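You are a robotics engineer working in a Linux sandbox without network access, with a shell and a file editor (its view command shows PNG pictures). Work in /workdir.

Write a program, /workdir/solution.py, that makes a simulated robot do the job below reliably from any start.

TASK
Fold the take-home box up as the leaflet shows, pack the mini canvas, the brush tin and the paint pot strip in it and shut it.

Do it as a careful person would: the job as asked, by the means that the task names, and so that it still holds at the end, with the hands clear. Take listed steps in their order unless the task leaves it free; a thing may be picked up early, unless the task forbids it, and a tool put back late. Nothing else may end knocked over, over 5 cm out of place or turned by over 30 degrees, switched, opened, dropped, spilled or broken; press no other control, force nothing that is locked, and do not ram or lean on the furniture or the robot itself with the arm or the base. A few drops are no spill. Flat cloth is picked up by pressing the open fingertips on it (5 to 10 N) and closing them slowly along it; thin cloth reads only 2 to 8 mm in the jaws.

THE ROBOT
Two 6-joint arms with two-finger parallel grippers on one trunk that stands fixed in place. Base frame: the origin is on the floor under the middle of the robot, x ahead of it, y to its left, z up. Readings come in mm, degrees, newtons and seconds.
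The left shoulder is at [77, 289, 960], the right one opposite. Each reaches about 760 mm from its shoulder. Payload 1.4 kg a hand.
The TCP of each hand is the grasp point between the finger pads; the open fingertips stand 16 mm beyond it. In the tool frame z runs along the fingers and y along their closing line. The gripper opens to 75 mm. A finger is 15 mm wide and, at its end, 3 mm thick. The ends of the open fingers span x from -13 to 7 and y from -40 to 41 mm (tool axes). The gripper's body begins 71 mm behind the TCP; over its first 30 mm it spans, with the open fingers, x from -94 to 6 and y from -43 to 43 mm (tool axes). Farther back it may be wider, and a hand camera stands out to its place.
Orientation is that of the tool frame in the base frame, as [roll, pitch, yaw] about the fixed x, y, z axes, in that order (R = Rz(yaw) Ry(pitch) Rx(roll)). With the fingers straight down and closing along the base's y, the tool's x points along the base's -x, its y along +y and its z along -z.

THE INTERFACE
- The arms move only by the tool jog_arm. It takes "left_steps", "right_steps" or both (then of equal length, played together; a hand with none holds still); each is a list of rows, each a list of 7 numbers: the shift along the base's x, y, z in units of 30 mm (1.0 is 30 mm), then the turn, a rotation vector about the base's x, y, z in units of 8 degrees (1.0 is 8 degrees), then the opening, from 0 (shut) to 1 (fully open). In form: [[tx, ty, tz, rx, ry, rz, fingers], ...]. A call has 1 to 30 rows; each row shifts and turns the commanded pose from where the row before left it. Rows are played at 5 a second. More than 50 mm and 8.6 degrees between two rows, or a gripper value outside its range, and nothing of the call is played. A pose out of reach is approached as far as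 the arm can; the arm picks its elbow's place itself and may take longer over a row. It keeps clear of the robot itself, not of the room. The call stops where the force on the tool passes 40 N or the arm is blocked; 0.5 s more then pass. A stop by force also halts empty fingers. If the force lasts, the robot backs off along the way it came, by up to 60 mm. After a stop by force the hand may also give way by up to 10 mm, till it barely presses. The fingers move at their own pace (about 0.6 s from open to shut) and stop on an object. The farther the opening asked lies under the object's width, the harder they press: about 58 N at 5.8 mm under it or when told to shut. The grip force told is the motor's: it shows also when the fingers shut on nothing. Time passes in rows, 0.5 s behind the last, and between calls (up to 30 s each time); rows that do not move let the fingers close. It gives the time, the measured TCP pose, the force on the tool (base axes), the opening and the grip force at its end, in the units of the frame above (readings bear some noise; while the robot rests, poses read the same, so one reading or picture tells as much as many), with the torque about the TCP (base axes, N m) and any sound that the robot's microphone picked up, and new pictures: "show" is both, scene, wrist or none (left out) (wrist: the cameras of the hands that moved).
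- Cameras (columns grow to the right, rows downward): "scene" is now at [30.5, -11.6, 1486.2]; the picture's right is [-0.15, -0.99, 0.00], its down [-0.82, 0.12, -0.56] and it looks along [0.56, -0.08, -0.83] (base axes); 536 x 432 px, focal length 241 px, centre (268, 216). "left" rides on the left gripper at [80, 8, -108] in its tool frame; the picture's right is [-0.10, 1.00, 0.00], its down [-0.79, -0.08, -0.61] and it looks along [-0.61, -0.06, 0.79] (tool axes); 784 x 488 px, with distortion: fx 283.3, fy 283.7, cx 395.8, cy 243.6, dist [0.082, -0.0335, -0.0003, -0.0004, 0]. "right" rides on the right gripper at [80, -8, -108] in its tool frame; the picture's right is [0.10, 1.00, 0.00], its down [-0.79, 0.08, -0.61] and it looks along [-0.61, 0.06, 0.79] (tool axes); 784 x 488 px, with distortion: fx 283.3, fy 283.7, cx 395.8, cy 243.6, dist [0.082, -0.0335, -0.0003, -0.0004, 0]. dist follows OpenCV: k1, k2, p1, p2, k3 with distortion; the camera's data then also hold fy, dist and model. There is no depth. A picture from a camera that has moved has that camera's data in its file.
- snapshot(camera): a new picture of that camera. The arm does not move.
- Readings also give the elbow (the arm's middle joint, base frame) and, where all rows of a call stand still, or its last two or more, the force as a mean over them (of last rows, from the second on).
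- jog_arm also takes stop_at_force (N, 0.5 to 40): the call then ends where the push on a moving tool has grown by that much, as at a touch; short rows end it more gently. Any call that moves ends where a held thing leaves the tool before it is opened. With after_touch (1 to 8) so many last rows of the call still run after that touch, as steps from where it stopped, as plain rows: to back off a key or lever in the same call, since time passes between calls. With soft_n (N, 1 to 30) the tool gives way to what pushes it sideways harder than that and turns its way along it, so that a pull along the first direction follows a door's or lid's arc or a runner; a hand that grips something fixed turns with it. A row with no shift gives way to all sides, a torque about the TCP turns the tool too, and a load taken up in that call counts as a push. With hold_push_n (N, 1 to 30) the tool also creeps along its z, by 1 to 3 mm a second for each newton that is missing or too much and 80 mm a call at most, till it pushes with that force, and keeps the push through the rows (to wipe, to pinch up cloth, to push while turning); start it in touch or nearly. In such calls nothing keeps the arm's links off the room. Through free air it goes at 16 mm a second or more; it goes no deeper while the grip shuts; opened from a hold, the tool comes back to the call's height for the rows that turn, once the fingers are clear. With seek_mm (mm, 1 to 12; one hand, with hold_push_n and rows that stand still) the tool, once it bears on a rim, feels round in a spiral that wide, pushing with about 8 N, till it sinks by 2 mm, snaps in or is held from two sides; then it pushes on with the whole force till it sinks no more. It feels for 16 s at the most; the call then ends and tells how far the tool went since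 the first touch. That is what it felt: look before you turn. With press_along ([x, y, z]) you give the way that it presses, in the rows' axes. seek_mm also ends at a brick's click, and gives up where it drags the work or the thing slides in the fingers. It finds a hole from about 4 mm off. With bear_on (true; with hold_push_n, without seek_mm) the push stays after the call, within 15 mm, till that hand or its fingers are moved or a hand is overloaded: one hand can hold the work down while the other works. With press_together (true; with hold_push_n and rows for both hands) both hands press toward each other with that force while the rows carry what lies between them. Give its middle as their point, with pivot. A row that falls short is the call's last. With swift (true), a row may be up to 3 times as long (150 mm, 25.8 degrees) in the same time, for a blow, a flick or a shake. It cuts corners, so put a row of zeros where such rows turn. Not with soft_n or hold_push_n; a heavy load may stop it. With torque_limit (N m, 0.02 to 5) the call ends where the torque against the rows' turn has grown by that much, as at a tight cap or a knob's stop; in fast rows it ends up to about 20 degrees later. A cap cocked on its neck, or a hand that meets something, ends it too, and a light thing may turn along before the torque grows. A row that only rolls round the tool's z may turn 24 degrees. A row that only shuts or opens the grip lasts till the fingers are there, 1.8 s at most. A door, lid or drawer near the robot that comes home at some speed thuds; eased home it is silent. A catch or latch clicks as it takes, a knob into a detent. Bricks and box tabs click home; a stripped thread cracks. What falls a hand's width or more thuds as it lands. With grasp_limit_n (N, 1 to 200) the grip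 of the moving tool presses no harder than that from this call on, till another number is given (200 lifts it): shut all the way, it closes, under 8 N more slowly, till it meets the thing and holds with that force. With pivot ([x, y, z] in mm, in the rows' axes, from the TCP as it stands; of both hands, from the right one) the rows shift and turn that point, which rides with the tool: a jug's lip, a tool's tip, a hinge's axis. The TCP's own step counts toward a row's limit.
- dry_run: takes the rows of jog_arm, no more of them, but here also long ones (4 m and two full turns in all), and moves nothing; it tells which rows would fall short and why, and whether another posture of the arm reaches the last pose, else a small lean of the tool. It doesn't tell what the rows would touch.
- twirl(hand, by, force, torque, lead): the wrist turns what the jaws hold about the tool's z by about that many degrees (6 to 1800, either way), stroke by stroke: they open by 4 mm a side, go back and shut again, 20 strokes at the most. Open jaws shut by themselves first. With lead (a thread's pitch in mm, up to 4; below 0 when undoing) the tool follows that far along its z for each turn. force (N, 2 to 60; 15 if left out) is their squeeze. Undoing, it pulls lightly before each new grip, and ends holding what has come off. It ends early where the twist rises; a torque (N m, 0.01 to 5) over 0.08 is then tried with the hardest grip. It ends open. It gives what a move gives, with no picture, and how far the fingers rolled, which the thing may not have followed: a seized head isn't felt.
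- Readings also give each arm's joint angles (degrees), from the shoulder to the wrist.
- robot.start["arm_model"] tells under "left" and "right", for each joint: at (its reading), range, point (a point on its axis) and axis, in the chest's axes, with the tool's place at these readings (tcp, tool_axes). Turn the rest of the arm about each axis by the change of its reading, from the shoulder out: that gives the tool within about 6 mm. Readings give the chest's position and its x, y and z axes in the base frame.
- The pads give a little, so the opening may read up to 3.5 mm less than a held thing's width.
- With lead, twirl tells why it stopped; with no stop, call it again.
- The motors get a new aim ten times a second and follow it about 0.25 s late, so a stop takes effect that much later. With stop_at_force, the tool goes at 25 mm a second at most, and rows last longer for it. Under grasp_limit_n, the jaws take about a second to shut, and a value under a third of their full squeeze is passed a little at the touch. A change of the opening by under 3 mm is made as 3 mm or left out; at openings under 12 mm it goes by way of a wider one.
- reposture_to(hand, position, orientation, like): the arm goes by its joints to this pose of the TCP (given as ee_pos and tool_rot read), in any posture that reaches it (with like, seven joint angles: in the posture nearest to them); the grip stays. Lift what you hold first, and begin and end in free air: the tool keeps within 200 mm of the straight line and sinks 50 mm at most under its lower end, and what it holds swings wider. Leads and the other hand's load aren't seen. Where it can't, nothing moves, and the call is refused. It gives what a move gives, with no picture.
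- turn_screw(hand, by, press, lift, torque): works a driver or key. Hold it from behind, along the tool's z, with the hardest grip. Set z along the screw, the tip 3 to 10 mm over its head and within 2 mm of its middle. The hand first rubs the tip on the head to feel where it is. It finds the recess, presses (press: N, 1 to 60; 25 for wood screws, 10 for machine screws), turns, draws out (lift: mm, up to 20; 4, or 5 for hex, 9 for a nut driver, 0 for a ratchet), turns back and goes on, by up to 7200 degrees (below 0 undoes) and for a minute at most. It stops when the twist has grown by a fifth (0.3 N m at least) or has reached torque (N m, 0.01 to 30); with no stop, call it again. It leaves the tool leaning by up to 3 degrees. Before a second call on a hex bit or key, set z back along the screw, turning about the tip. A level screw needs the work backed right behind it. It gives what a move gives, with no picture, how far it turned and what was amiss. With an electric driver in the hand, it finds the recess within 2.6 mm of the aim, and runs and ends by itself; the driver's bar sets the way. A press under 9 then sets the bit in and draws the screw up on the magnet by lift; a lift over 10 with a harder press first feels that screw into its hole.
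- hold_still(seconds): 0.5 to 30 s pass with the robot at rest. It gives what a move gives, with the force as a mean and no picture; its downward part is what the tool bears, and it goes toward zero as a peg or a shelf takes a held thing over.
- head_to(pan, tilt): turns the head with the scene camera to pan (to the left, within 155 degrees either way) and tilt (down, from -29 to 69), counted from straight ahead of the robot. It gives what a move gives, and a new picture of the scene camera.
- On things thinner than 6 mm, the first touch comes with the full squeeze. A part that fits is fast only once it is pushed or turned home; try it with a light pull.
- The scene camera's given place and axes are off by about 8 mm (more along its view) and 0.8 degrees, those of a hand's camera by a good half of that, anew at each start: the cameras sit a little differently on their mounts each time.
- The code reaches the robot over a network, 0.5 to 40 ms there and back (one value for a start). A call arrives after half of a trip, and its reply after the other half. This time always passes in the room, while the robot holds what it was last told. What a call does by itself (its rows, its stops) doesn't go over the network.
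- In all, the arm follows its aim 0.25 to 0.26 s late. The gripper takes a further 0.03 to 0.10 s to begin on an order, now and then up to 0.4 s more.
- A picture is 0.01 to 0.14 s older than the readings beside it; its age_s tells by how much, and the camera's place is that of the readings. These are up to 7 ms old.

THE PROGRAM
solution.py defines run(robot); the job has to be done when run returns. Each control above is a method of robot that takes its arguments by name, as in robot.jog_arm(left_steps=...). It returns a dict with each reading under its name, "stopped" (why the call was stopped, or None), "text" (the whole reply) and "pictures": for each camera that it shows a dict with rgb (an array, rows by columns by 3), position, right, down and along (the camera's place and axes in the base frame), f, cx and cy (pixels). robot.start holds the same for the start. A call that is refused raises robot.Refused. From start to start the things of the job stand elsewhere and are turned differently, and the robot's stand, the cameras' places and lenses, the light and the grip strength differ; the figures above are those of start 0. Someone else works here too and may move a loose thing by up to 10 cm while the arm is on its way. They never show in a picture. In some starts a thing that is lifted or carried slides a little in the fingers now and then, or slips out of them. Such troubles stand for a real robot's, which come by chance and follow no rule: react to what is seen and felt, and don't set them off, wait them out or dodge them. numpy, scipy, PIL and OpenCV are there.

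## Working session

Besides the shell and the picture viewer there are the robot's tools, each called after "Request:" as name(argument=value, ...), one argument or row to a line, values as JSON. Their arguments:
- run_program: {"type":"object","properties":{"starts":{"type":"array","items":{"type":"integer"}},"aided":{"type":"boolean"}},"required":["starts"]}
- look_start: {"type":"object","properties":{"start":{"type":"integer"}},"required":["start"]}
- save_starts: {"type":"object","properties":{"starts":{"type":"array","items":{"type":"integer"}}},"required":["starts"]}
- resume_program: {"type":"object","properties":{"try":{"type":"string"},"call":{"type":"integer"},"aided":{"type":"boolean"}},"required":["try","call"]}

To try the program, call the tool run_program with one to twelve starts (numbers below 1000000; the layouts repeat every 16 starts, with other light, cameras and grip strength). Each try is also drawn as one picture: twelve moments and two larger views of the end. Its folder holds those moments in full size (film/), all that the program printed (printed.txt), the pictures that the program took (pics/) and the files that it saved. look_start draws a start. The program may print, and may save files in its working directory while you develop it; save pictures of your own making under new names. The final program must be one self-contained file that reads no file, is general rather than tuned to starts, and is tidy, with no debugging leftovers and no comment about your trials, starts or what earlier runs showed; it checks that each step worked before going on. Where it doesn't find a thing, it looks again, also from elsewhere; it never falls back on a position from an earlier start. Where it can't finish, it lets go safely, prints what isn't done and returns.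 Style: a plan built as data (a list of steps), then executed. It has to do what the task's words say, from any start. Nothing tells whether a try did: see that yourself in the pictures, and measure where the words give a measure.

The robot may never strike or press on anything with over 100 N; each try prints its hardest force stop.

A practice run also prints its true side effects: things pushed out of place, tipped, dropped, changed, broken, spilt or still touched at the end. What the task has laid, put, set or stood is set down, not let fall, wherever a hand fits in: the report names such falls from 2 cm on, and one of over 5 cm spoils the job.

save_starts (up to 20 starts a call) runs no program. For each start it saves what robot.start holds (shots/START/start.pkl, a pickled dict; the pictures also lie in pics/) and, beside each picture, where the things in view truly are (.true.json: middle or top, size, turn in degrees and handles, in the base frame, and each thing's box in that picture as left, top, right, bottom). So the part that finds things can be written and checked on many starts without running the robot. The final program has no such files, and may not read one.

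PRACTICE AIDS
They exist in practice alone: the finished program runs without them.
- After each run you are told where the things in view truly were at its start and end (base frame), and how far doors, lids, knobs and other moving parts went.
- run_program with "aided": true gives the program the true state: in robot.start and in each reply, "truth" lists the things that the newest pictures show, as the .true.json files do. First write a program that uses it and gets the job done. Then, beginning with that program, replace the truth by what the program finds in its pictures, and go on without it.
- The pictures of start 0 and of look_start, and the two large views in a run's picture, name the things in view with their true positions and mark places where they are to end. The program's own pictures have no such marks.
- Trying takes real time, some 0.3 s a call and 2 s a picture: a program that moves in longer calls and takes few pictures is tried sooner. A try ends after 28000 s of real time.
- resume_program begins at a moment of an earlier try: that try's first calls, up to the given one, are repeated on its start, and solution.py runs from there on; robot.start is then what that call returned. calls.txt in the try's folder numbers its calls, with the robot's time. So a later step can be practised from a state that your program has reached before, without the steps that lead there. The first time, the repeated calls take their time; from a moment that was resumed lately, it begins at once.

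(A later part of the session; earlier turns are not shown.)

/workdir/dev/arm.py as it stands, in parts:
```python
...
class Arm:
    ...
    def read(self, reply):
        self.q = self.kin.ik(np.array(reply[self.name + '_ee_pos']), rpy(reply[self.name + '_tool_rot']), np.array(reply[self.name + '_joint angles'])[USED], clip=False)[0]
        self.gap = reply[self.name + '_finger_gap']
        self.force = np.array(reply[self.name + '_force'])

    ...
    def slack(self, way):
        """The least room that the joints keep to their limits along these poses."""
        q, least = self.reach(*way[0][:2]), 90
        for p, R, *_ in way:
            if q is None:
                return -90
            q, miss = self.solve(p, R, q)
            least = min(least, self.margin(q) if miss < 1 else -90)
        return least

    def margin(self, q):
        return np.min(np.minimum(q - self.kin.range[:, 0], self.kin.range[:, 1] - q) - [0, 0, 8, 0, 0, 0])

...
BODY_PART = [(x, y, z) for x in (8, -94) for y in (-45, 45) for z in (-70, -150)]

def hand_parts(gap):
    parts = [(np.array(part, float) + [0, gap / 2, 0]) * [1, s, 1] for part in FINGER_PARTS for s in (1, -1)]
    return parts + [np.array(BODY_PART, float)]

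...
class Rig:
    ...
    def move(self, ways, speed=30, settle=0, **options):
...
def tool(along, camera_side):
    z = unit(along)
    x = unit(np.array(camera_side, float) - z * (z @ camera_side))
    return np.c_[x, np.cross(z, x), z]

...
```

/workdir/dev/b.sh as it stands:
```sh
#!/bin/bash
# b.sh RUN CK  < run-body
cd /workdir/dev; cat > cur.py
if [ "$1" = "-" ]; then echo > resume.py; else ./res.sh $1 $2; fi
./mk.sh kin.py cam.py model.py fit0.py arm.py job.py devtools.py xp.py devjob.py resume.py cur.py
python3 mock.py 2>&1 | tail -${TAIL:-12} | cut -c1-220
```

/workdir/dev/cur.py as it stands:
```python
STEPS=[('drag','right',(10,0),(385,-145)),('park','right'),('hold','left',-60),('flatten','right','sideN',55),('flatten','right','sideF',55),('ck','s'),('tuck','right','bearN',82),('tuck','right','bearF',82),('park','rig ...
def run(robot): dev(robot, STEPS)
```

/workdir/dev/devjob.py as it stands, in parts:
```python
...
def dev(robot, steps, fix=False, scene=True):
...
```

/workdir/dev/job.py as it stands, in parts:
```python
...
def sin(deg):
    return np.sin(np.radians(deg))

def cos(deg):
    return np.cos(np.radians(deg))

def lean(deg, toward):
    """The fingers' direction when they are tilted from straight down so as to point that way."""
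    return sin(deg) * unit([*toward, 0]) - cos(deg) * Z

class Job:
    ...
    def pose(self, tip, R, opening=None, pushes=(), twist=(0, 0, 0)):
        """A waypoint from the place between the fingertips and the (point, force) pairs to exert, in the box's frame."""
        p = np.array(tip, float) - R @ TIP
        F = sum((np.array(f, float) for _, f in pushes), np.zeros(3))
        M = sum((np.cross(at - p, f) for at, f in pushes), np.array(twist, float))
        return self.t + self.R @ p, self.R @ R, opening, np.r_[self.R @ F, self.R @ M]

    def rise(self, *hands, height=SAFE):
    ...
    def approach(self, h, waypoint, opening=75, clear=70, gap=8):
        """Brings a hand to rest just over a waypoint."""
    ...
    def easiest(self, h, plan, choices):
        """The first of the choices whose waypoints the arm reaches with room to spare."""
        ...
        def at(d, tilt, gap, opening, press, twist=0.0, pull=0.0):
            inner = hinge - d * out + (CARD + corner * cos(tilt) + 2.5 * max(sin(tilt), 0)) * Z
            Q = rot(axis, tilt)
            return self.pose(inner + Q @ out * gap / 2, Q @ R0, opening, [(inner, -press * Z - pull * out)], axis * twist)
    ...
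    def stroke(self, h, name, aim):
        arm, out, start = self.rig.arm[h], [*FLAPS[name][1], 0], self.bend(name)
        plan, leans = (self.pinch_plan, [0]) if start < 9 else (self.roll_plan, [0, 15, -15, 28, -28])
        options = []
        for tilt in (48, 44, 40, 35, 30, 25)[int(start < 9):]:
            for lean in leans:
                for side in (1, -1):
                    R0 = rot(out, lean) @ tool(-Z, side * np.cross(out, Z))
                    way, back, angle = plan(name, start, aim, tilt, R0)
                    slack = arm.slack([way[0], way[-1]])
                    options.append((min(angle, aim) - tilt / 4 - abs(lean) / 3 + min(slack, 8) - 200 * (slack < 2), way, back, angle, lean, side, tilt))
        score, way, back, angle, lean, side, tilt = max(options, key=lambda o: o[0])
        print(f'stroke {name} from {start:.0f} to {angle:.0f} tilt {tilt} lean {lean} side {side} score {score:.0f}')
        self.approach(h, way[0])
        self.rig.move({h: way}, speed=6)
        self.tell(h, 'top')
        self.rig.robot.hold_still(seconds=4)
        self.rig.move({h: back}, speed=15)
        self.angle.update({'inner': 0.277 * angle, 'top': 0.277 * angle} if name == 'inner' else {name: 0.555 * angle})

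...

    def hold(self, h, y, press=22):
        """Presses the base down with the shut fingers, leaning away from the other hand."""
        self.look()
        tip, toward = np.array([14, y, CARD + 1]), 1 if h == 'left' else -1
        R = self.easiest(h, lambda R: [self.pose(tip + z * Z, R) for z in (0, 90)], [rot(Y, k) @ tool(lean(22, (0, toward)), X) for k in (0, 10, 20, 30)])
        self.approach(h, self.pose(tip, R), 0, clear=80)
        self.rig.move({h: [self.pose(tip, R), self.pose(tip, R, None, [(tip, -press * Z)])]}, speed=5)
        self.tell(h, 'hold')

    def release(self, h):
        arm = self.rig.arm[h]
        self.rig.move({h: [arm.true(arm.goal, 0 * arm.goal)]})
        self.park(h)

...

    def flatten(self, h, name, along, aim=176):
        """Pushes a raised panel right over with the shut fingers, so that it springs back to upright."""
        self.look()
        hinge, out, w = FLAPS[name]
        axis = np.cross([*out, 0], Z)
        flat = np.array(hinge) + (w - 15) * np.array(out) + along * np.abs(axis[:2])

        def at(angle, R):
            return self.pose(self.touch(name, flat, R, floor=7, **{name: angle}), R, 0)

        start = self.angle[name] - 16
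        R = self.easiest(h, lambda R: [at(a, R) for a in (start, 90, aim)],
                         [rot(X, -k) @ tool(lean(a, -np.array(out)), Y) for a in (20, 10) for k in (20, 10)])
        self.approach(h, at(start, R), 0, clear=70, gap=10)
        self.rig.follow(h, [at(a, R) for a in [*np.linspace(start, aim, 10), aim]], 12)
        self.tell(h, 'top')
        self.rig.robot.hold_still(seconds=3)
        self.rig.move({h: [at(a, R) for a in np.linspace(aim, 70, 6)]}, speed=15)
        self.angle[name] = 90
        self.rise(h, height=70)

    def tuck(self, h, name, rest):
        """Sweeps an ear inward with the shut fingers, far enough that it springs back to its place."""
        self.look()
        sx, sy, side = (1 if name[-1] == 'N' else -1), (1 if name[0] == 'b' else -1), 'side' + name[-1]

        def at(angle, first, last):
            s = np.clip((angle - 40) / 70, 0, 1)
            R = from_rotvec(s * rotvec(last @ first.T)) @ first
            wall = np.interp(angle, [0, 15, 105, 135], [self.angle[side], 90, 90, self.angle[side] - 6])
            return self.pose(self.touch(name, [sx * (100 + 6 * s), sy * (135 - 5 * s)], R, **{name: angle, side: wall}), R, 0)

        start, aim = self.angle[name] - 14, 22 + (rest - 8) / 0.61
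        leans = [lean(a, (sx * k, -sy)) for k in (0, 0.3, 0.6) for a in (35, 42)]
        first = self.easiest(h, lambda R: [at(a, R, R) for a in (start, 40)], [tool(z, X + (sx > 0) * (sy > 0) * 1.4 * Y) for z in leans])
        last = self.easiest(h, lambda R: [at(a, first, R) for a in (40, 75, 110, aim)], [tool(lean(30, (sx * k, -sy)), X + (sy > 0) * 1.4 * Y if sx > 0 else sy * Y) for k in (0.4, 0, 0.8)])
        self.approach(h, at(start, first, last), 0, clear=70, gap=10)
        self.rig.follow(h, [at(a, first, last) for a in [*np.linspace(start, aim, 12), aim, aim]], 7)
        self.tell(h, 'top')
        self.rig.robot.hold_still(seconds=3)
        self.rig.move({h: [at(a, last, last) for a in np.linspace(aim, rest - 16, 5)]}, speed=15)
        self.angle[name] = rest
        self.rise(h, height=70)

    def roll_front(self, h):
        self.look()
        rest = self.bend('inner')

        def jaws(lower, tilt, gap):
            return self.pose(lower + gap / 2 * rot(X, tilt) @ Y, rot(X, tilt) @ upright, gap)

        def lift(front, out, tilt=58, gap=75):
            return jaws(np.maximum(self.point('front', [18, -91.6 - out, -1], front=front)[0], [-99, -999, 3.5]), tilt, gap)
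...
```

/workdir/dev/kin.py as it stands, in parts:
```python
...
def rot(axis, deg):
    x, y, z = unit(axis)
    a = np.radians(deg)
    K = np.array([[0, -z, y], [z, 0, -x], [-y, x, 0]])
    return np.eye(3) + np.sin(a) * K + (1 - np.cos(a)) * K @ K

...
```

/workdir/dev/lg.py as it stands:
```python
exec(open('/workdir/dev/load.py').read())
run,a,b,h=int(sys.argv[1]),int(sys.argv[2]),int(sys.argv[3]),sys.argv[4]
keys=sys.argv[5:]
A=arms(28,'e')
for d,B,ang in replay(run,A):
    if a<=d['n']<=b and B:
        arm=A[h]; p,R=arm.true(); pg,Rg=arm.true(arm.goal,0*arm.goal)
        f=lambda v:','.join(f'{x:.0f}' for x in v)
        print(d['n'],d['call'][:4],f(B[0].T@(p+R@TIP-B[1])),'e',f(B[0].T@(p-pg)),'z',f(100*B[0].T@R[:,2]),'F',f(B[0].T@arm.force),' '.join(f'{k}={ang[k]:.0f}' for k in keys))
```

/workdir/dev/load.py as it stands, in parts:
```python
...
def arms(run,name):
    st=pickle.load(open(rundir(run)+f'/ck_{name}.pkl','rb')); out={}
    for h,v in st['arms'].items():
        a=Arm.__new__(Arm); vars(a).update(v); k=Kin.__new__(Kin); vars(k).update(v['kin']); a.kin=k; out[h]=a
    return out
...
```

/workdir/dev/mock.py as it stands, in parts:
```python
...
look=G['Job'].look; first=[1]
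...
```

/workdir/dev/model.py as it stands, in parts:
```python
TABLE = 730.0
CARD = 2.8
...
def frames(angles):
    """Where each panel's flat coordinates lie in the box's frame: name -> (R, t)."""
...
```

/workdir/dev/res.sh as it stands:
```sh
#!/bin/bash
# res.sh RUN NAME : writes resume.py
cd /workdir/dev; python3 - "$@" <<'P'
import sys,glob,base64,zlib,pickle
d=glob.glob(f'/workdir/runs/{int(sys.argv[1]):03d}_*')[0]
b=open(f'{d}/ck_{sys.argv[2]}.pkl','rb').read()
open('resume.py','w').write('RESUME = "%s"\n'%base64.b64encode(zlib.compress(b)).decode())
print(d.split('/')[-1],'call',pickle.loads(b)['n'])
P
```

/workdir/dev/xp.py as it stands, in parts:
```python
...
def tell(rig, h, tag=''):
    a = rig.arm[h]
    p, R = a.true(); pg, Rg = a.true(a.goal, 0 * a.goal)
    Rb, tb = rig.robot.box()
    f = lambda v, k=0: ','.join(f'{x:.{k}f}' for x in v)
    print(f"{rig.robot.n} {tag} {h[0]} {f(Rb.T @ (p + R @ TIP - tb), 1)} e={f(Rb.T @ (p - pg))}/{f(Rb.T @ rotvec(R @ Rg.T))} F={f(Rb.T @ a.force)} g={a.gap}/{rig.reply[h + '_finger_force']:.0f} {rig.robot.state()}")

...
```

Request:
resume_program(
  try="037_start3",
  call=135,
  aided=true,
)

```text
start 3: the program ran to its end; ended at 712 s after 286 calls; force stops 1, the hardest at 40 N; side effects: kit box is still touched; picture: runs/038_start3/film.png
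truly, at the start (base frame, mm): take-home box middle [417.0, -124.0, 731.0], turned 177.0 degrees; mini canvas middle [399.0, 162.0, 738.0], turned -160.0 degrees; take-home box inside top [417.0, -126.0, 733.0], turned 177.0 degrees; brush tin middle [417.0, 246.0, 738.0], turned 3.0 degrees; paint pot strip middle [281.0, 88.0, 739.0], turned -134.0 degrees; take-home box inner wall middle [427.0, 54.0, 731.0], turned to -0.0 degrees (shut 90.0, open 0.0); take-home box right side middle [304.0, -118.0, 731.0], turned to 0.0 degrees (shut 90.0, open 0.0); take-home box wall top middle [425.0, 24.0, 731.0], turned to -0.0 degrees (shut 90.0, open 0.0); take-home box right front ear middle [311.0, 0.0, 731.0], turned to -0.0 degrees (shut 90.0, open 0.0); take-home box front wall middle [423.0, -6.0, 731.0], turned to -0.0 degrees (shut 90.0, open 0.0); take-home box right back ear middle [298.0, -235.0, 731.0], turned to 0.0 degrees (shut 90.0, open 0.0); take-home box back wall middle [411.0, -242.0, 731.0], turned to -0.0 degrees (shut 90.0, open 0.0); take-home box left front ear middle [536.0, -12.0, 731.0], turned to -0.0 degrees (shut 90.0, open 0.0); take-home box left side middle [530.0, -130.0, 731.0], turned to 0.0 degrees (shut 90.0, open 0.0); box leaflet middle [657.0, 44.0, 863.0], turned -90.0 degrees; take-home box right lid wing middle [302.0, -353.0, 731.0], turned to 0.0 degrees (shut 90.0, open 0.0)
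truly, at the end (base frame, mm): take-home box middle [405.0, -174.0, 731.0], turned 178.0 degrees; mini canvas middle [399.0, 162.0, 738.0], turned -160.0 degrees; take-home box inside top [405.0, -175.0, 733.0], turned 178.0 degrees; brush tin middle [417.0, 246.0, 738.0], turned 3.0 degrees; paint pot strip middle [281.0, 88.0, 739.0], turned -134.0 degrees; take-home box left front ear middle [475.0, -86.0, 766.0], turned to 86.3 degrees (shut 90.0, open 0.0); take-home box back wall middle [402.0, -292.0, 731.0], turned to 0.1 degrees (shut 90.0, open 0.0); take-home box right side middle [315.0, -171.0, 758.0], turned to 82.3 degrees (shut 90.0, open 0.0); take-home box left back ear middle [469.0, -265.0, 765.0], turned to 88.7 degrees (shut 90.0, open 0.0); take-home box inner wall middle [411.0, -4.0, 750.0], turned to 45.6 degrees (shut 90.0, open 0.0); take-home box front wall middle [409.0, -55.0, 731.0], turned to -0.0 degrees (shut 90.0, open 0.0); take-home box wall top middle [410.0, -26.0, 732.0], turned to 0.6 degrees (shut 90.0, open 0.0); take-home box left side middle [500.0, -177.0, 757.0], turned to 72.7 degrees (shut 90.0, open 0.0); take-home box right back ear middle [295.0, -282.0, 755.0], turned to -36.0 degrees (shut 90.0, open 0.0); take-home box right front ear middle [302.0, -58.0, 755.0], turned to -35.9 degrees (shut 90.0, open 0.0); take-home box lid middle [398.0, -405.0, 732.0], turned to -0.1 degrees (shut 90.0, open 0.0)
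truly, parts that move: take-home box inner wall turns from 90 (shut) to 0 (open) degrees: -0 at the start, -0.1 to 82.2 on the way, 45.6 at the end; take-home box right side turns from 90 (shut) to 0 (open) degrees: 0 at the start, 0 to 161.8 on the way, 82.3 at the end; take-home box wall top turns from 90 (shut) to 0 (open) degrees: -0 at the start, -0.7 to 11.5 on the way, 0.6 at the end; take-home box right front ear turns from 90 (shut) to 0 (open) degrees: -0 at the start, -78.9 to -0 on the way, -35.9 at the end; take-home box front wall turns from 90 (shut) to 0 (open) degrees: -0 at the start, -0.2 to 1.2 on the way, -0 at the end; take-home box right back ear turns from 90 (shut) to 0 (open) degrees: 0 at the start, -78.9 to 0 on the way, -36 at the end; take-home box back wall turns from 90 (shut) to 0 (open) degrees: -0 at the start, -1.3 to 0.2 on the way, 0.1 at the end; take-home box left front ear turns from 90 (shut) to 0 (open) degrees: -0 at the start, -3.4 to 147 on the way, 86.3 at the end
can: row 1 (row 1: the arm would meet the robot's body; short by 27.0 mm and 5.0 degrees)"]
   ! 249  ["right hand out of reach, approached as far as the arm can: row 1 (row 1: the arm would meet the robot's body; short by 30.0 mm and 6.0 degrees)"]
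   ! 250  ["right hand out of reach, approached as far as the arm can: row 1 (row 1: the arm would meet the robot's body; short by 27.0 mm and 5.0 degrees)"]
   ! 251  ["right hand out of reach, approached as far as the arm can: row 1 (row 1: the arm would meet the robot's body; short by 28.0 mm and 5.0 degrees)"]
   ! 252  ["right hand out of reach, approached as far as the arm can: row 1 (row 1: the arm would meet the robot's body; short by 27.0 mm and 5.0 degrees)"]
   ! 253  ["right hand out of reach, approached as far as the arm can: row 1 (row 1: the arm would meet the robot's body; short by 28.0 mm and 5.0 degrees)"]
   ! 254  ["right hand out of reach, approached as far as the arm can: row 1 (row 1: the arm would meet the robot's body; short by 28.0 mm and 5.0 degrees)"]
   ! 255  ["right hand out of reach, approached as far as the arm can: row 1 (row 1: the arm would meet the robot's body; short by 29.0 mm and 5.0 degrees)"]
   ! 256  ["right hand out of reach, approached as far as the arm can: row 1 (row 1: the arm would meet the robot's body; short by 27.0 mm and 5.0 degrees)"]
   ! 257  ["right hand out of reach, approached as far as the arm can: row 1 (row 1: the arm would meet the robot's body; short by 27.0 mm and 5.0 degrees)"]
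   ! 258  ["right hand out of reach, approached as far as the arm can: row 1 (row 1: the arm would meet the robot's body; short by 26.0 mm and 4.0 degrees)"]
   ! 259  ["right hand out of reach, approached as far as the arm can: row 1 (row 1: the arm would meet the robot's body; short by 26.0 mm and 4.0 degrees)"]
273 top r 68.8,55.9,21.5 e=1,-2,0/-0,-0,0 F=-1,-1,1 g=0.0/0 sideN=143 sideF=81 fearF=-1 box=393,-153,731,172,0
303 top r -70.0,53.6,28.5 e=1,-2,0/-1,-0,-0 F=-2,1,-2 g=0.0/0 sideN=96 sideF=72 bearN=-36 box=405,-174,732,178,0
315 hold r 13.0,28.2,3.4 e=-1,0,-0/0,0,-0 F=1,-0,24 g=0.0/35 
374 top l 52.1,-48.6,35.2 e=-4,10,14/2,-1,2 F=-1,0,1 g=0.0/38 sideN=82 fearN=-36
   ! 378  ['left hand out of reach, approached as far as the arm can: row 6 (row 6: the arm is stretched; short by 13.0 mm and 1.0 degrees)']
418 top l -67.4,-58.0,31.1 e=1,-0,-0/2,1,1 F=3,-3,0 g=0.0/39 fearF=147
CKPT e 421
sideN=82 sideF=73 fearN=-36 fearF=86 bearN=-36 inner=46 box=405,-174,731,178,0
```

```bash
cd /workdir; grep -v "out of reach" runs/038_start3/printed.txt | cut -c1-200; grep -c "out of reach" runs/038_start3/printed.txt; grep "out of reach" runs/038_start3/printed.txt | head -3 | cut -c1-200; python3 dev/lg.py 38 146 215 right sideN sideF bearN | awk 'NR%2==0'
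```

```text
142 dragged r 12.3,-12.9,2.9 e=-5,-0,0/0,1,0 F=-1,-0,1 g=75.0/0 sideN=80 sideF=79 inner=46 box=392,-158,731,175,0
149 hold l 14.4,-63.2,-0.5 e=0,-3,-4/-1,-0,0 F=-1,1,20 g=0.0/36 
   ! 174 stopped in row 2 (right hand): the force on the tool passed its limit at 40 N (the reading []
180 top r 51.1,55.3,15.0 e=-8,-1,8/-0,2,-0 F=8,1,22 g=0.1/0 sideN=161 fearN=-79 bearN=-79 box=403,-157,731,176,0
218 top r -77.1,46.8,12.9 e=-6,-2,5/-1,1,-0 F=-4,1,16 g=0.0/0 sideN=95 sideF=136 fearN=-45 fearF=-3 bearN=-45 box=387,-155,731,170,0
CKPT s 221
273 top r 68.8,55.9,21.5 e=1,-2,0/-0,-0,0 F=-1,-1,1 g=0.0/0 sideN=143 sideF=81 fearF=-1 box=393,-153,731,172,0
303 top r -70.0,53.6,28.5 e=1,-2,0/-1,-0,-0 F=-2,1,-2 g=0.0/0 sideN=96 sideF=72 bearN=-36 box=405,-174,732,178,0
315 hold r 13.0,28.2,3.4 e=-1,0,-0/0,0,-0 F=1,-0,24 g=0.0/35 
374 top l 52.1,-48.6,35.2 e=-4,10,14/2,-1,2 F=-1,0,1 g=0.0/38 sideN=82 fearN=-36
418 top l -67.4,-58.0,31.1 e=1,-0,-0/2,1,1 F=3,-3,0 g=0.0/39 fearF=147
CKPT e 421
sideN=82 sideF=73 fearN=-36 fearF=86 bearN=-36 inner=46 box=405,-174,731,178,0
38
   ! 223  ["right hand out of reach, approached as far as the arm can: row 1 (row 1: the arm would meet the robot's body; short by 21.0 mm and 1.0 degrees)"]
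   ! 224  ["right hand out of reach, approached as far as the arm can: row 1 (row 1: the arm would meet the robot's body; short by 10.0 mm and 1.0 degrees)"]
   ! 225  ["right hand out of reach, approached as far as the arm can: row 1 (row 1: the arm would meet the robot's body; short by 11.0 mm and 1.0 degrees)"]
147 jog_ 94,153,153 e -4,2,-1 z -19,-0,-98 F -2,-1,1 sideN=80 sideF=79 bearN=-0
149 jog_ 94,153,153 e -4,2,-1 z -19,-0,-98 F -2,-0,1 sideN=80 sideF=79 bearN=-0
151 jog_ 108,56,39 e -2,1,-3 z -37,-17,-91 F -0,0,2 sideN=80 sideF=79 bearN=-0
153 jog_ 106,53,31 e -4,-2,-1 z -37,-18,-91 F -1,1,2 sideN=80 sideF=79 bearN=-0
155 jog_ 97,55,37 e -3,-0,-1 z -37,-18,-91 F 1,0,-2 sideN=80 sideF=79 bearN=-0
157 jog_ 92,55,40 e 1,-0,1 z -36,-18,-91 F 3,-0,1 sideN=82 sideF=79 bearN=-0
159 jog_ 90,56,41 e -0,0,1 z -37,-18,-91 F 2,1,1 sideN=85 sideF=79 bearN=-0
161 jog_ 80,54,43 e -2,-2,3 z -38,-18,-91 F 5,-0,0 sideN=99 sideF=79 bearN=-0
163 jog_ 72,54,41 e -1,-1,3 z -37,-18,-91 F 3,2,1 sideN=110 sideF=79 bearN=-0
165 jog_ 71,54,41 e -3,-1,3 z -37,-18,-91 F 4,1,1 sideN=111 sideF=79 bearN=-0
167 jog_ 57,54,33 e -3,-1,3 z -37,-18,-91 F 5,1,4 sideN=135 sideF=79 bearN=-1
169 jog_ 51,54,28 e -2,-1,5 z -38,-18,-91 F 9,1,10 sideN=145 sideF=79 bearN=-23
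171 jog_ 48,54,21 e -3,-1,6 z -38,-17,-91 F 12,-0,17 sideN=155 sideF=79 bearN=-56
173 jog_ 46,54,17 e -3,-1,9 z -38,-17,-91 F 20,1,29 sideN=162 sideF=79 bearN=-79
175 jog_ 46,52,18 e -12,-3,11 z -40,-16,-90 F 11,3,21 sideN=161 sideF=79 bearN=-78
177 jog_ 46,53,18 e -12,-3,10 z -40,-16,-90 F 11,2,21 sideN=161 sideF=79 bearN=-79
179 jog_ 47,54,17 e -12,-3,10 z -40,-16,-90 F 8,0,22 sideN=161 sideF=79 bearN=-79
181 hold 48,53,17 e -12,-2,10 z -40,-15,-90 F 9,1,21 sideN=161 sideF=79 bearN=-79
183 jog_ 112,45,73 e -7,-8,2 z -38,-19,-91 F -1,1,-2 sideN=96 sideF=79 bearN=-45
185 jog_ -113,53,48 e 0,-3,8 z 17,-36,-92 F -0,-0,1 sideN=96 sideF=79 bearN=-45
187 jog_ -113,53,37 e 1,-2,7 z 17,-35,-92 F 1,0,1 sideN=96 sideF=79 bearN=-45
189 jog_ -107,54,46 e -4,-1,10 z 15,-35,-92 F -4,-1,-1 sideN=96 sideF=79 bearN=-45
191 jog_ -103,55,39 e -0,-1,3 z 17,-35,-92 F -2,-1,-1 sideN=96 sideF=79 bearN=-45
193 jog_ -98,54,45 e -4,-0,5 z 16,-34,-93 F -4,1,-2 sideN=96 sideF=83 bearN=-45
195 jog_ -96,54,43 e -2,-0,3 z 17,-34,-92 F 0,1,2 sideN=96 sideF=85 bearN=-45
197 jog_ -88,51,42 e -2,1,4 z 19,-33,-93 F -5,0,-0 sideN=96 sideF=95 bearN=-45
199 jog_ -82,49,40 e -3,-1,5 z 18,-33,-92 F -5,1,1 sideN=96 sideF=101 bearN=-45
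201 jog_ -79,47,35 e -3,-2,5 z 19,-34,-92 F -6,0,0 sideN=96 sideF=109 bearN=-45
203 jog_ -79,47,35 e -2,-2,5 z 19,-34,-92 F -4,0,0 sideN=96 sideF=108 bearN=-45
205 jog_ -75,47,29 e -0,-1,6 z 20,-33,-92 F -5,0,2 sideN=96 sideF=120 bearN=-45
207 jog_ -76,47,23 e -4,-2,8 z 21,-33,-92 F -6,-0,3 sideN=95 sideF=124 bearN=-45
209 jog_ -73,47,20 e -1,-1,4 z 21,-32,-92 F -2,0,9 sideN=95 sideF=135 bearN=-45
211 jog_ -73,46,19 e -3,-2,11 z 21,-32,-92 F -3,2,13 sideN=95 sideF=136 bearN=-45
213 jog_ -75,46,16 e -4,-2,9 z 20,-33,-92 F -5,2,16 sideN=95 sideF=136 bearN=-45
215 jog_ -75,46,14 e -4,-2,7 z 20,-32,-92 F -4,-0,17 sideN=95 sideF=136 bearN=-45
```

```bash
cd /workdir/dev; cat >> devjob.py <<'E'

def nudge(job, h, name, along, aim=92):
    job.flatten(h, name, along, aim)
E
python3 - <<'E'
s=open('job.py').read()
s=s.replace("""        self.rig.robot.hold_still(seconds=3)
        self.rig.move({h: [at(a, R) for a in np.linspace(aim, 70, 6)]}, speed=15)""","""        self.rig.move({h: [at(a, R) for a in np.linspace(aim, 70, 6)]}, speed=15)""").replace("np.linspace(start, aim, 10), aim]], 12)","np.linspace(start, aim, 4), aim]], 6)")
open('job.py','w').write(s)
E
TAIL=30 ./b.sh 37 i <<'E'
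STEPS=[('drag','right',(10,0),(400,-125)),('park','right'),('hold','left',-60),('tuck','right','bearN',82),('tuck','right','bearF',82),('park','right'),('release','left'),('hold','right',28),('tuck','left','fearN',82),('tuck','left','fearF',82),('ck','e')]
def run(robot): dev(robot, STEPS)
E
```

```text
037_start3 call 135
  near: ('hold', 'right', 28) [('r body bearF', 11)]
  near: ('tuck', 'left', 'fearN') [('l fing inner', 7)]
  near: ('tuck', 'left', 'fearF') [('l body other-body', 10), ('l fing inner', 11)]

mock ok: sim 145s cpu 2.0s
```

Request:
resume_program(
  try="037_start3",
  call=135,
  aided=true,
)

```text
start 3: the program ran to its end; ended at 645 s after 240 calls; force stops 0; side effects: kit box is still touched; kit box left back ear is still touched; picture: runs/039_start3/film.png
truly, at the start (base frame, mm): take-home box middle [417.0, -124.0, 731.0], turned 177.0 degrees; mini canvas middle [399.0, 162.0, 738.0], turned -160.0 degrees; take-home box inside top [417.0, -126.0, 733.0], turned 177.0 degrees; brush tin middle [417.0, 246.0, 738.0], turned 3.0 degrees; paint pot strip middle [281.0, 88.0, 739.0], turned -134.0 degrees; take-home box inner wall middle [427.0, 54.0, 731.0], turned to -0.0 degrees (shut 90.0, open 0.0); take-home box right side middle [304.0, -118.0, 731.0], turned to 0.0 degrees (shut 90.0, open 0.0); take-home box wall top middle [425.0, 24.0, 731.0], turned to -0.0 degrees (shut 90.0, open 0.0); take-home box right front ear middle [311.0, 0.0, 731.0], turned to -0.0 degrees (shut 90.0, open 0.0); take-home box front wall middle [423.0, -6.0, 731.0], turned to -0.0 degrees (shut 90.0, open 0.0); take-home box right back ear middle [298.0, -235.0, 731.0], turned to 0.0 degrees (shut 90.0, open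 0.0); take-home box back wall middle [411.0, -242.0, 731.0], turned to -0.0 degrees (shut 90.0, open 0.0); take-home box left front ear middle [536.0, -12.0, 731.0], turned to -0.0 degrees (shut 90.0, open 0.0); take-home box left side middle [530.0, -130.0, 731.0], turned to 0.0 degrees (shut 90.0, open 0.0); box leaflet middle [657.0, 44.0, 863.0], turned -90.0 degrees; take-home box right lid wing middle [302.0, -353.0, 731.0], turned to 0.0 degrees (shut 90.0, open 0.0)
truly, at the end (base frame, mm): take-home box middle [416.0, -116.0, 731.0], turned -180.0 degrees; mini canvas middle [399.0, 162.0, 738.0], turned -160.0 degrees; take-home box inside top [416.0, -118.0, 733.0], turned -180.0 degrees; brush tin middle [417.0, 246.0, 738.0], turned 3.0 degrees; paint pot strip middle [262.0, 157.0, 739.0], turned -130.0 degrees; take-home box left front ear middle [484.0, -27.0, 766.0], turned to 88.1 degrees (shut 90.0, open 0.0); take-home box right back ear middle [348.0, -214.0, 766.0], turned to 72.5 degrees (shut 90.0, open 0.0); take-home box back wall middle [417.0, -235.0, 731.0], turned to 0.2 degrees (shut 90.0, open 0.0); take-home box right side middle [321.0, -117.0, 757.0], turned to 70.3 degrees (shut 90.0, open 0.0); take-home box left back ear middle [485.0, -206.0, 766.0], turned to 86.7 degrees (shut 90.0, open 0.0); take-home box inner wall middle [415.0, 53.0, 751.0], turned to 45.5 degrees (shut 90.0, open 0.0); take-home box front wall middle [415.0, 2.0, 732.0], turned to 0.7 degrees (shut 90.0, open 0.0); take-home box wall top middle [415.0, 32.0, 732.0], turned to 0.6 degrees (shut 90.0, open 0.0); take-home box left side middle [512.0, -116.0, 757.0], turned to 69.9 degrees (shut 90.0, open 0.0); take-home box right front ear middle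 [319.0, 0.0, 756.0], turned to -1.2 degrees (shut 90.0, open 0.0); take-home box lid middle [418.0, -348.0, 732.0], turned to -0.2 degrees (shut 90.0, open 0.0)
truly, parts that move: take-home box inner wall turns from 90 (shut) to 0 (open) degrees: -0 at the start, -0 to 46.9 on the way, 45.5 at the end; take-home box right side turns from 90 (shut) to 0 (open) degrees: 0 at the start, 0 to 110.6 on the way, 70.3 at the end; take-home box wall top turns from 90 (shut) to 0 (open) degrees: -0 at the start, -0 to 1.2 on the way, 0.6 at the end; take-home box right front ear turns from 90 (shut) to 0 (open) degrees: -0 at the start, -1.6 to -0 on the way, -1.2 at the end; take-home box front wall turns from 90 (shut) to 0 (open) degrees: -0 at the start, -0 to 2.1 on the way, 0.7 at the end; take-home box right back ear turns from 90 (shut) to 0 (open) degrees: 0 at the start, -0.3 to 142.4 on the way, 72.5 at the end; take-home box back wall turns from 90 (shut) to 0 (open) degrees: -0 at the start, -9 to 0.2 on the way, 0.2 at the end; take-home box left front ear turns from 90 (shut) to 0 (open) degrees: -0 at the start, -1.2 to 149.3 on the way, 88.1 at the end
would meet the robot's body; short by 45.0 mm and 7.0 degrees)"]
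   ! 304  ["left hand out of reach, approached as far as the arm can: row 1 (row 1: the arm would meet the robot's body; short by 44.0 mm and 7.0 degrees)"]
   ! 305  ["left hand out of reach, approached as far as the arm can: row 1 (row 1: the arm would meet the robot's body; short by 43.0 mm and 7.0 degrees)"]
   ! 306  ["left hand out of reach, approached as far as the arm can: row 1 (row 1: the arm would meet the robot's body; short by 43.0 mm and 6.0 degrees)"]
   ! 307  ["left hand out of reach, approached as far as the arm can: row 1 (row 1: the arm would meet the robot's body; short by 39.0 mm and 6.0 degrees)"]
   ! 308  ["left hand out of reach, approached as far as the arm can: row 1 (row 1: the arm would meet the robot's body; short by 38.0 mm and 5.0 degrees)"]
   ! 309  ["left hand out of reach, approached as far as the arm can: row 1 (row 1: the arm would meet the robot's body; short by 38.0 mm and 5.0 degrees)"]
   ! 310  ["left hand out of reach, approached as far as the arm can: row 1 (row 1: the arm would meet the robot's body; short by 38.0 mm and 5.0 degrees)"]
   ! 311  ["left hand out of reach, approached as far as the arm can: row 1 (row 1: the arm would meet the robot's body; short by 37.0 mm and 5.0 degrees)"]
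   ! 312  ["left hand out of reach, approached as far as the arm can: row 1 (row 1: the arm would meet the robot's body; short by 37.0 mm and 5.0 degrees)"]
   ! 313  ["left hand out of reach, approached as far as the arm can: row 1 (row 1: the arm would meet the robot's body; short by 38.0 mm and 5.0 degrees)"]
   ! 314  ["left hand out of reach, approached as far as the arm can: row 1 (row 1: the arm would meet the robot's body; short by 37.0 mm and 5.0 degrees)"]
   ! 315  ["left hand out of reach, approached as far as the arm can: row 1 (row 1: the arm would meet the robot's body; short by 39.0 mm and 5.0 degrees)"]
   ! 316  ["left hand out of reach, approached as far as the arm can: row 1 (row 1: the arm would meet the robot's body; short by 38.0 mm and 5.0 degrees)"]
316 top l 187.7,-116.7,30.0 e=2,-1,-0/-0,-0,-0 F=-1,-0,5 g=0.0/36 
   ! 318  ["left hand out of reach, approached as far as the arm can: row 1 (row 1: the arm would meet the robot's body; short by 42.0 mm and 4.0 degrees)"]
372 top l -72.3,-54.7,41.4 e=-3,2,9/1,1,0 F=-0,-0,-2 g=0.0/36 sideF=70 fearF=148
CKPT e 375
sideN=70 sideF=70 fearF=88 bearN=72 bearF=87 inner=46 box=416,-116,731,-180,0
```

```bash
cd /workdir; grep -v "out of reach" runs/039_start3/printed.txt | cut -c1-200; grep "out of reach" runs/039_start3/printed.txt | head -2 | cut -c1-200; python3 dev/lg.py 39 152 200 right sideN bearN | awk 'NR%3==0'
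```

```text
142 dragged r 8.6,-16.2,2.5 e=-5,1,-0/0,1,0 F=1,1,3 g=75.0/0 sideN=80 sideF=79 inner=46 box=402,-142,731,175,0
149 hold l 14.9,-62.0,0.1 e=1,-1,-4/-1,-0,-0 F=0,-0,20 g=0.0/36 
194 top r 84.8,83.8,27.2 e=1,2,-1/0,0,-0 F=2,2,1 g=0.0/34 sideN=70 fearN=-1 bearN=122 box=416,-111,731,-180,0
246 top r -69.6,55.5,37.0 e=-5,-1,8/-1,1,-0 F=-1,-0,-1 g=0.0/34 sideF=68 bearN=73 bearF=146
258 hold r 15.2,26.5,3.0 e=2,-2,-1/-1,0,-1 F=3,-0,28 g=0.0/39 bearF=87 box=415,-116,731,-180,0
316 top l 187.7,-116.7,30.0 e=2,-1,-0/-0,-0,-0 F=-1,-0,5 g=0.0/36 
372 top l -72.3,-54.7,41.4 e=-3,2,9/1,1,0 F=-0,-0,-2 g=0.0/36 sideF=70 fearF=148
CKPT e 375
sideN=70 sideF=70 fearF=88 bearN=72 bearF=87 inner=46 box=416,-116,731,-180,0
   ! 151  ["right hand out of reach, approached as far as the arm can: row 1 (row 1: the arm would meet the robot's body; short by 18.0 mm and 0.0 degrees)"]
   ! 152  ["right hand out of reach, approached as far as the arm can: row 1 (row 1: the arm would meet the robot's body; short by 12.0 mm and 1.0 degrees)"]
154 jog_ 144,122,61 e -1,0,52 z -2,-58,-81 F -1,-0,2 sideN=80 bearN=-0
157 jog_ 128,131,8 e -0,-4,-1 z -1,-58,-81 F 1,-0,-2 sideN=80 bearN=2
160 jog_ 87,138,18 e 4,-1,2 z 0,-59,-81 F 2,2,2 sideN=96 bearN=19
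163 jog_ 87,138,17 e 4,-1,2 z -0,-59,-81 F 3,1,2 sideN=96 bearN=19
166 jog_ 74,136,17 e 7,2,2 z 1,-57,-82 F 7,5,4 sideN=109 bearN=23
169 jog_ 71,133,17 e -10,5,1 z -7,-55,-83 F 7,8,4 sideN=110 bearN=24
172 jog_ 72,129,21 e -2,11,4 z -1,-52,-85 F 6,12,6 sideN=109 bearN=28
175 jog_ 73,130,21 e -1,11,4 z 0,-52,-85 F 4,13,9 sideN=108 bearN=29
178 jog_ 74,130,23 e 4,15,4 z 6,-50,-87 F 4,16,12 sideN=108 bearN=30
181 jog_ 74,129,24 e 6,22,4 z 11,-45,-88 F 5,17,10 sideN=106 bearN=32
184 jog_ 73,130,25 e 5,29,1 z 13,-42,-90 F 3,19,9 sideN=105 bearN=33
187 jog_ 73,130,25 e 5,27,1 z 14,-42,-90 F 5,19,11 sideN=104 bearN=34
190 jog_ 76,84,30 e 0,-6,2 z 13,-51,-85 F 2,0,1 sideN=70 bearN=108
193 jog_ 86,82,30 e 2,1,2 z 14,-49,-86 F 2,1,1 sideN=70 bearN=121
196 jog_ 81,142,20 e 4,-7,2 z 14,-51,-85 F -2,-1,-2 sideN=70 bearN=73
199 jog_ -114,121,28 e 1,-8,8 z -2,-60,-80 F -1,-1,0 sideN=70 bearN=73
```

```bash
cd /workdir/dev; python3 - <<'E'
s=open('arm.py').read()
s=s.replace("            least = min(least, self.margin(q) if miss < 1 else -90)\n","""            hull = HAND_HULL @ R.T + p
            least = min(least, self.margin(q) if miss < 1 else -90, np.maximum(hull[:, 0] - 198, hull[:, 2] - 865).min() / 3)
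""")
s=s.replace("def hand_parts(gap):","HAND_HULL = np.array(BODY_PART + [(x, y, z) for x, z in ((102, -88), (102, -130), (-4, -270), (-84, -270)) for y in (-30, 30)], float)\n\ndef hand_parts(gap):")
open('arm.py','w').write(s)
s=open('job.py').read()
a=s.index("    def flatten("); b=s.index("    def roll_front(")
s=s[:a]+'''    def tuck(self, h, name, rest):
        """Grips an ear from above and turns it inward, far enough that it springs back to its place."""
        self.look()
        sx, sy, side = (1 if name[-1] == 'N' else -1), (1 if name[0] == 'b' else -1), 'side' + name[-1]
        start, aim = self.angle[name], 22 + (rest - 8) / 0.61

        def at(angle, grip, opening=0, torque=0):
            facing, tilt = grip
            Q, t = frames({side: 89, name: angle})[name]
            tip = Q @ [sx * 111, sy * (127 + 8.5 * facing), CARD / 2] + t
            R = Q @ tool([-sx * cos(tilt), sy * sin(tilt), 0], facing * sy * Y)
            return self.pose(tip, R, opening, twist=torque * sx * sy * Z)

        grip = self.easiest(h, lambda g: [at(a, g) for a in np.linspace(start, aim, 5)], [(f, k) for k in (0, 12, -12, 22) for f in (-1, 1)])
        self.approach(h, at(start, grip), 50, clear=72, gap=0)
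        self.rig.move({h: [at(start, grip, g) for g in (40, 30, 22, 15, 8, 0, 0, 0, 0)]})
        self.tell(h, f'grip {grip}')
        self.rig.move({h: [at(a, grip, 0, min(170, 8 * (a - start))) for a in np.linspace(start, aim, 20)]}, speed=10, settle=1)
        self.tell(h, 'top')
        self.rig.robot.hold_still(seconds=3)
        self.rig.move({h: [at(a, grip) for a in np.linspace(aim, rest, 6)] + [at(rest, grip, 26)] * 4}, speed=15)
        self.angle[name] = rest
        self.rise(h, height=72)

'''+s[b:]
a=s.index("    def hold("); b=s.index("    def release(")
s=s[:a]+'''    def hold(self, h, at, press=18):
        """Presses the flat card down with the shut fingers, leaning away from the other hand."""
        self.look()
        tip, toward = np.array([*at, CARD + 1]), 1 if h == 'left' else -1
        R = self.easiest(h, lambda R: [self.pose(tip, R)], [rot(Y, k) @ tool(lean(30, (0, toward)), X) for k in (0, 10, 20, 30)])
        self.approach(h, self.pose(tip, R), 0, clear=80)
        self.rig.move({h: [self.pose(tip, R), self.pose(tip, R, None, [(tip, -press * Z)])]}, speed=5)
        self.tell(h, 'hold')

'''+s[b:]
open('job.py','w').write(s)
s=open('devjob.py').read()
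s=s[:s.index("\ndef nudge")]
open('devjob.py','w').write(s)
E
TAIL=30 ./b.sh 37 s <<'E'
STEPS=[('drag','right',(10,0),(380,-150)),('park','right'),('hold','left',(45,-125)),('tuck','right','bearN',84),('tuck','right','bearF',84),('tuck','right','fearF',84),('park','right'),('release','left'),('hold','left',(-45,-125)),('tuck','right','fearN',84),('ck','e'),('park','right'),('release','left'),('crease','right','inner',50),('ck','i')]
def run(robot): dev(robot, STEPS)
E
```

```text
037_start3 call 111
   choice 3 -8
Traceback (most recent call last):
  File "/workdir/dev/mock.py", line 60, in <module>
    t=time.time(); G['run'](Fake()); print(f'mock ok: sim {T[0]:.0f}s cpu {time.time()-t:.1f}s')
                   ~~~~~~~~^^^^^^^^
  File "solution.py", line 975, in run
    def run(robot): dev(robot, STEPS)
                    ~~~^^^^^^^^^^^^^^
  File "solution.py", line 965, in dev
    getattr(job, step[0])(*step[1:])
    ~~~~~~~~~~~~~~~~~~~~~^^^^^^^^^^^
  File "solution.py", line 767, in tuck
    self.approach(h, at(start, grip), 50, clear=72, gap=0)
    ~~~~~~~~~~~~~^^^^^^^^^^^^^^^^^^^^^^^^^^^^^^^^^^^^^^^^^
  File "solution.py", line 619, in approach
    self.rig.swing({h: (np.r_[p[:2], max(p[2] + gap, TABLE + clear + 16)], R, opening)})
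    ~~~~~~~~~~~~~~^^^^^^^^^^^^^^^^^^^^^^^^^^^^^^^^^^^^^^^^^^^^^^^^^^^^^^^^^^^^^^^^^^^^^^
  File "solution.py", line 511, in swing
    raise Trouble(f'the {h} hand cannot reach {np.round(p)} {q}')
x.Trouble: the right hand cannot reach [482. -31. 819.] [ 24.1  48.2  76.4  50.7  78.5 126.5]
```

```bash
cd /workdir/dev; cat > r5.py <<'E'
exec(open('/workdir/dev/load.py').read()); exec(open('/workdir/dev/job.py').read())
A=arms(37,'s')
class Rg: arm=A
job=Job(Rg())
def plan(name,grip):
    sx, sy, side = (1 if name[-1] == 'N' else -1), (1 if name[0] == 'b' else -1), 'side' + name[-1]
    def at(angle):
        facing, tilt = grip
        Q, t = frames({side: 89, name: angle})[name]
        tip = Q @ [sx * 111, sy * (127 + 8.5 * facing), CARD / 2] + t
        R = Q @ tool([-sx * cos(tilt), sy * sin(tilt), 0], facing * sy * Y)
        return job.pose(tip, R)
    way=[at(a) for a in np.linspace(0,146,5)]
    return [(np.r_[way[0][0][:2], TABLE + 90], way[0][1])]+way
for yaw in (180,168,192):
  for xc,yc in ((360,-120),(380,-120),(400,-120),(360,-160),(380,-160),(400,-160),(420,-160),(380,-200)):
    job.R,job.t=rot(Z,yaw),np.array([xc,yc,730.])
    out=[]
    for name,h in (('fearF','left'),('fearF','right'),('fearN','left'),('fearN','right'),('bearF','right'),('bearN','right')):
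        s,g=max((A[h].slack(plan(name,g)),g) for g in [(f,k) for k in (0,12,-12,22) for f in (-1,1)])
        out.append(f'{name}{h[0]} {s:3.0f} {g[0]:2d},{g[1]:3d}')
    print(yaw,xc,yc,' | '.join(out))
E
python3 r5.py
```

```text
180 360 -120 fearFl  17  1,  0 | fearFr  -7  1, 12 | fearNl -22 -1,-12 | fearNr   7 -1,-12 | bearFr  34  1,  0 | bearNr   7 -1,-12
180 380 -120 fearFl   9  1,-12 | fearFr  -9  1,  0 | fearNl -19 -1,-12 | fearNr  13 -1,-12 | bearFr  33  1,  0 | bearNr  13 -1,-12
180 400 -120 fearFl -90  1, 22 | fearFr  -7  1,  0 | fearNl -21 -1,  0 | fearNr  18 -1,-12 | bearFr  31  1,-12 | bearNr  20 -1,-12
180 360 -160 fearFl -90  1, 22 | fearFr  -2  1, 12 | fearNl -30 -1,  0 | fearNr   7 -1,-12 | bearFr  34  1,  0 | bearNr   7 -1,-12
180 380 -160 fearFl -90  1, 22 | fearFr  -1  1, 12 | fearNl -27 -1,  0 | fearNr  13 -1,-12 | bearFr  34  1,  0 | bearNr  13 -1,-12
180 400 -160 fearFl -90  1, 22 | fearFr  -3  1,  0 | fearNl -25 -1,  0 | fearNr  20 -1,-12 | bearFr  30  1,  0 | bearNr  20 -1,-12
180 420 -160 fearFl -90  1, 22 | fearFr  -2  1,  0 | fearNl -23 -1,  0 | fearNr  22 -1,-12 | bearFr  27  1,  0 | bearNr  27 -1,-12
180 380 -200 fearFl -90  1, 22 | fearFr   4  1, 12 | fearNl -34 -1, 12 | fearNr  13 -1,-12 | bearFr  33  1,  0 | bearNr  13 -1,-12
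168 360 -120 fearFl  10  1,-12 | fearFr -16  1, 12 | fearNl  -2 -1,-12 | fearNr  13 -1,-12 | bearFr  30  1, 12 | bearNr  -4 -1,  0
168 380 -120 fearFl -90  1, 22 | fearFr -17  1,  0 | fearNl  -0 -1,-12 | fearNr  10 -1,-12 | bearFr  34  1,  0 | bearNr   1 -1,-12
168 400 -120 fearFl -90  1, 22 | fearFr -16  1,  0 | fearNl  -3 -1,  0 | fearNr  11 -1,  0 | bearFr  33  1,  0 | bearNr   8 -1,-12
168 360 -160 fearFl -90  1, 22 | fearFr -11  1, 12 | fearNl -12 -1,  0 | fearNr  13 -1,-12 | bearFr  31  1, 12 | bearNr  -4 -1,  0
168 380 -160 fearFl -90  1, 22 | fearFr -10  1, 12 | fearNl -10 -1,  0 | fearNr  18 -1,-12 | bearFr  34  1,  0 | bearNr   1 -1,-12
168 400 -160 fearFl -90  1, 22 | fearFr -12  1,  0 | fearNl  -8 -1,  0 | fearNr  17 -1,  0 | bearFr  34  1,  0 | bearNr   8 -1,-12
168 420 -160 fearFl -90  1, 22 | fearFr -11  1,  0 | fearNl  -6 -1,  0 | fearNr  18 -1,  0 | bearFr  34  1,-12 | bearNr  14 -1,  0
168 380 -200 fearFl -90  1, 22 | fearFr  -5  1, 12 | fearNl -18 -1, 12 | fearNr  20 -1,-12 | bearFr  34  1,  0 | bearNr   1 -1,-12
192 360 -120 fearFl   6  1,  0 | fearFr   3  1, 12 | fearNl -40  1, 22 | fearNr  -4 -1,  0 | bearFr  32  1,  0 | bearNr  13 -1,-12
192 380 -120 fearFl   8  1,  0 | fearFr   0  1,  0 | fearNl -40 -1,-12 | fearNr   1 -1,-12 | bearFr  29  1,  0 | bearNr  20 -1,-12
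192 400 -120 fearFl   9  1,  0 | fearFr   2  1,  0 | fearNl -39 -1,  0 | fearNr   8 -1,-12 | bearFr  26  1,  0 | bearNr  26 -1,-12
192 360 -160 fearFl   3  1,  0 | fearFr   7  1, 12 | fearNl -37  1, 22 | fearNr  -4 -1,  0 | bearFr  29  1,  0 | bearNr  13 -1,-12
192 380 -160 fearFl   4  1,  0 | fearFr   9  1, 12 | fearNl -40  1, 22 | fearNr   1 -1,-12 | bearFr  29  1,  0 | bearNr  20 -1,-12
192 400 -160 fearFl -90  1, 22 | fearFr   6  1,  0 | fearNl -43  1, 12 | fearNr   8 -1,-12 | bearFr  27  1,  0 | bearNr  26 -1,-12
192 420 -160 fearFl -90  1, 22 | fearFr   7  1,  0 | fearNl -43 -1, 12 | fearNr  14 -1,  0 | bearFr  23  1,  0 | bearNr  33 -1,-12
192 380 -200 fearFl -90  1, 22 | fearFr  13  1, 12 | fearNl -38  1, 12 | fearNr   1 -1,-12 | bearFr  23  1,  0 | bearNr  20 -1,-12
```

```bash
cd /workdir/dev; python3 - <<'E'
s=open('job.py').read()
s=s.replace("""            facing, tilt = grip
            Q, t = frames({side: 89, name: angle})[name]""","""            facing, tilt, ahead = grip
            Q, t = frames({side: 89, name: max(angle, ahead)})[name]""")
s=s.replace("[(f, k) for k in (0, 12, -12, 22) for f in (-1, 1)])","[(f, k, ahead) for ahead in (0, 12, 24) for k in (0, 12, -12) for f in (-1, 1)])")
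s=s.replace("""self.approach(h, at(start, grip), 50, clear=72, gap=0)
        self.rig.move({h: [at(start, grip, g) for g in (40, 30, 22, 15, 8, 0, 0, 0, 0)]})""","""self.approach(h, at(start, grip), 70, clear=72, gap=0)
        self.rig.move({h: [at(start, grip, g) for g in (60, 50, 40, 30, 22, 15, 8, 0, 0, 0, 0)]})""")
open('job.py','w').write(s)
E
TAIL=30 ./b.sh 37 s <<'E'
STEPS=[('drag','right',(10,0),(380,-165)),('park','right'),('hold','left',(45,-125)),('tuck','right','bearN',84),('tuck','right','bearF',84),('tuck','right','fearF',84),('park','right'),('release','left'),('hold','left',(-45,-125)),('tuck','right','fearN',84),('ck','e'),('park','right'),('release','left'),('crease','right','inner',50),('ck','i')]
def run(robot): dev(robot, STEPS)
E
```

```text
037_start3 call 111
  near: ('tuck', 'right', 'fearF') [('r cam other-body', -35), ('r cam other-wrist', -35), ('r fing other-body', -29), ('r body other-body', -27)]
  near: ('park', 'right') [('r fing other-body', -10), ('r body other-body', -2), ('r body other-wrist', 6), ('r fing other-wrist', 9)]
  near: ('tuck', 'right', 'fearN') [('r body other-cam', -35), ('r fing other-cam', -35), ('r body other-body', -29), ('r body other-fing', -9)]
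  near: ('park', 'right') [('r body other-body', -6), ('r body other-wrist', 1), ('r fing other-cam', 3), ('r fing other-body', 9)]
stroke inner from -0 to 44 tilt 44 lean 0 side -1 score 41
stroke inner from 24 to 94 tilt 48 lean 0 side -1 score 86
  near: ('crease', 'right', 'inner') [('r fing fearF', 0), ('r body fearF', 10), ('r fing fearN', 10)]

mock ok: sim 185s cpu 3.2s
```

```bash
cd /workdir/dev; sed -i 's/tool(lean(30, (0, toward)), X) for k in (0, 10, 20, 30)/tool(lean(42, (0, toward)), X) for k in (0, 10, 20, 30)/' job.py
TAIL=30 ./b.sh 37 s <<'E'
STEPS=[('drag','right',(10,0),(380,-165)),('park','right'),('hold','left',(55,-188)),('tuck','right','bearN',84),('tuck','right','bearF',84),('tuck','right','fearF',84),('park','right'),('release','left'),('hold','left',(-55,-188)),('tuck','right','fearN',84),('ck','e'),('park','right'),('release','left'),('crease','right','inner',50),('ck','i')]
def run(robot): dev(robot, STEPS)
E
```

```text
037_start3 call 111
  near: ('tuck', 'right', 'fearF') [('r cam other-body', 5)]
  near: ('tuck', 'right', 'fearN') [('r body other-cam', -11)]
stroke inner from -0 to 44 tilt 44 lean 0 side -1 score 41
stroke inner from 24 to 94 tilt 48 lean 0 side -1 score 86
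  near: ('crease', 'right', 'inner') [('r fing fearF', 0), ('r body fearF', 10), ('r fing fearN', 10)]

mock ok: sim 183s cpu 3.1s
```

```bash
cd /workdir/dev; sed -i 's/for tilt in (48, 44, 40, 35, 30, 25)\[int(start < 9):\]:/for tilt in (48, 44, 40, 35, 30, 25)[2 if name == '"'inner'"' else int(start < 9):]:/' job.py; cp cur.py /tmp/c.py; TAIL=30 ./b.sh 37 s < /tmp/c.py
```

```text
037_start3 call 111
  near: ('tuck', 'right', 'fearF') [('r cam other-body', 5)]
  near: ('tuck', 'right', 'fearN') [('r body other-cam', -11)]
stroke inner from -0 to 40 tilt 40 lean 0 side -1 score 38
stroke inner from 22 to 80 tilt 40 lean 0 side -1 score 78
stroke inner from 44 to 90 tilt 25 lean 0 side -1 score 92
  near: ('crease', 'right', 'inner') [('r fing fearF', 0), ('r body fearF', 10), ('r fing fearN', 10)]

mock ok: sim 192s cpu 3.2s
```

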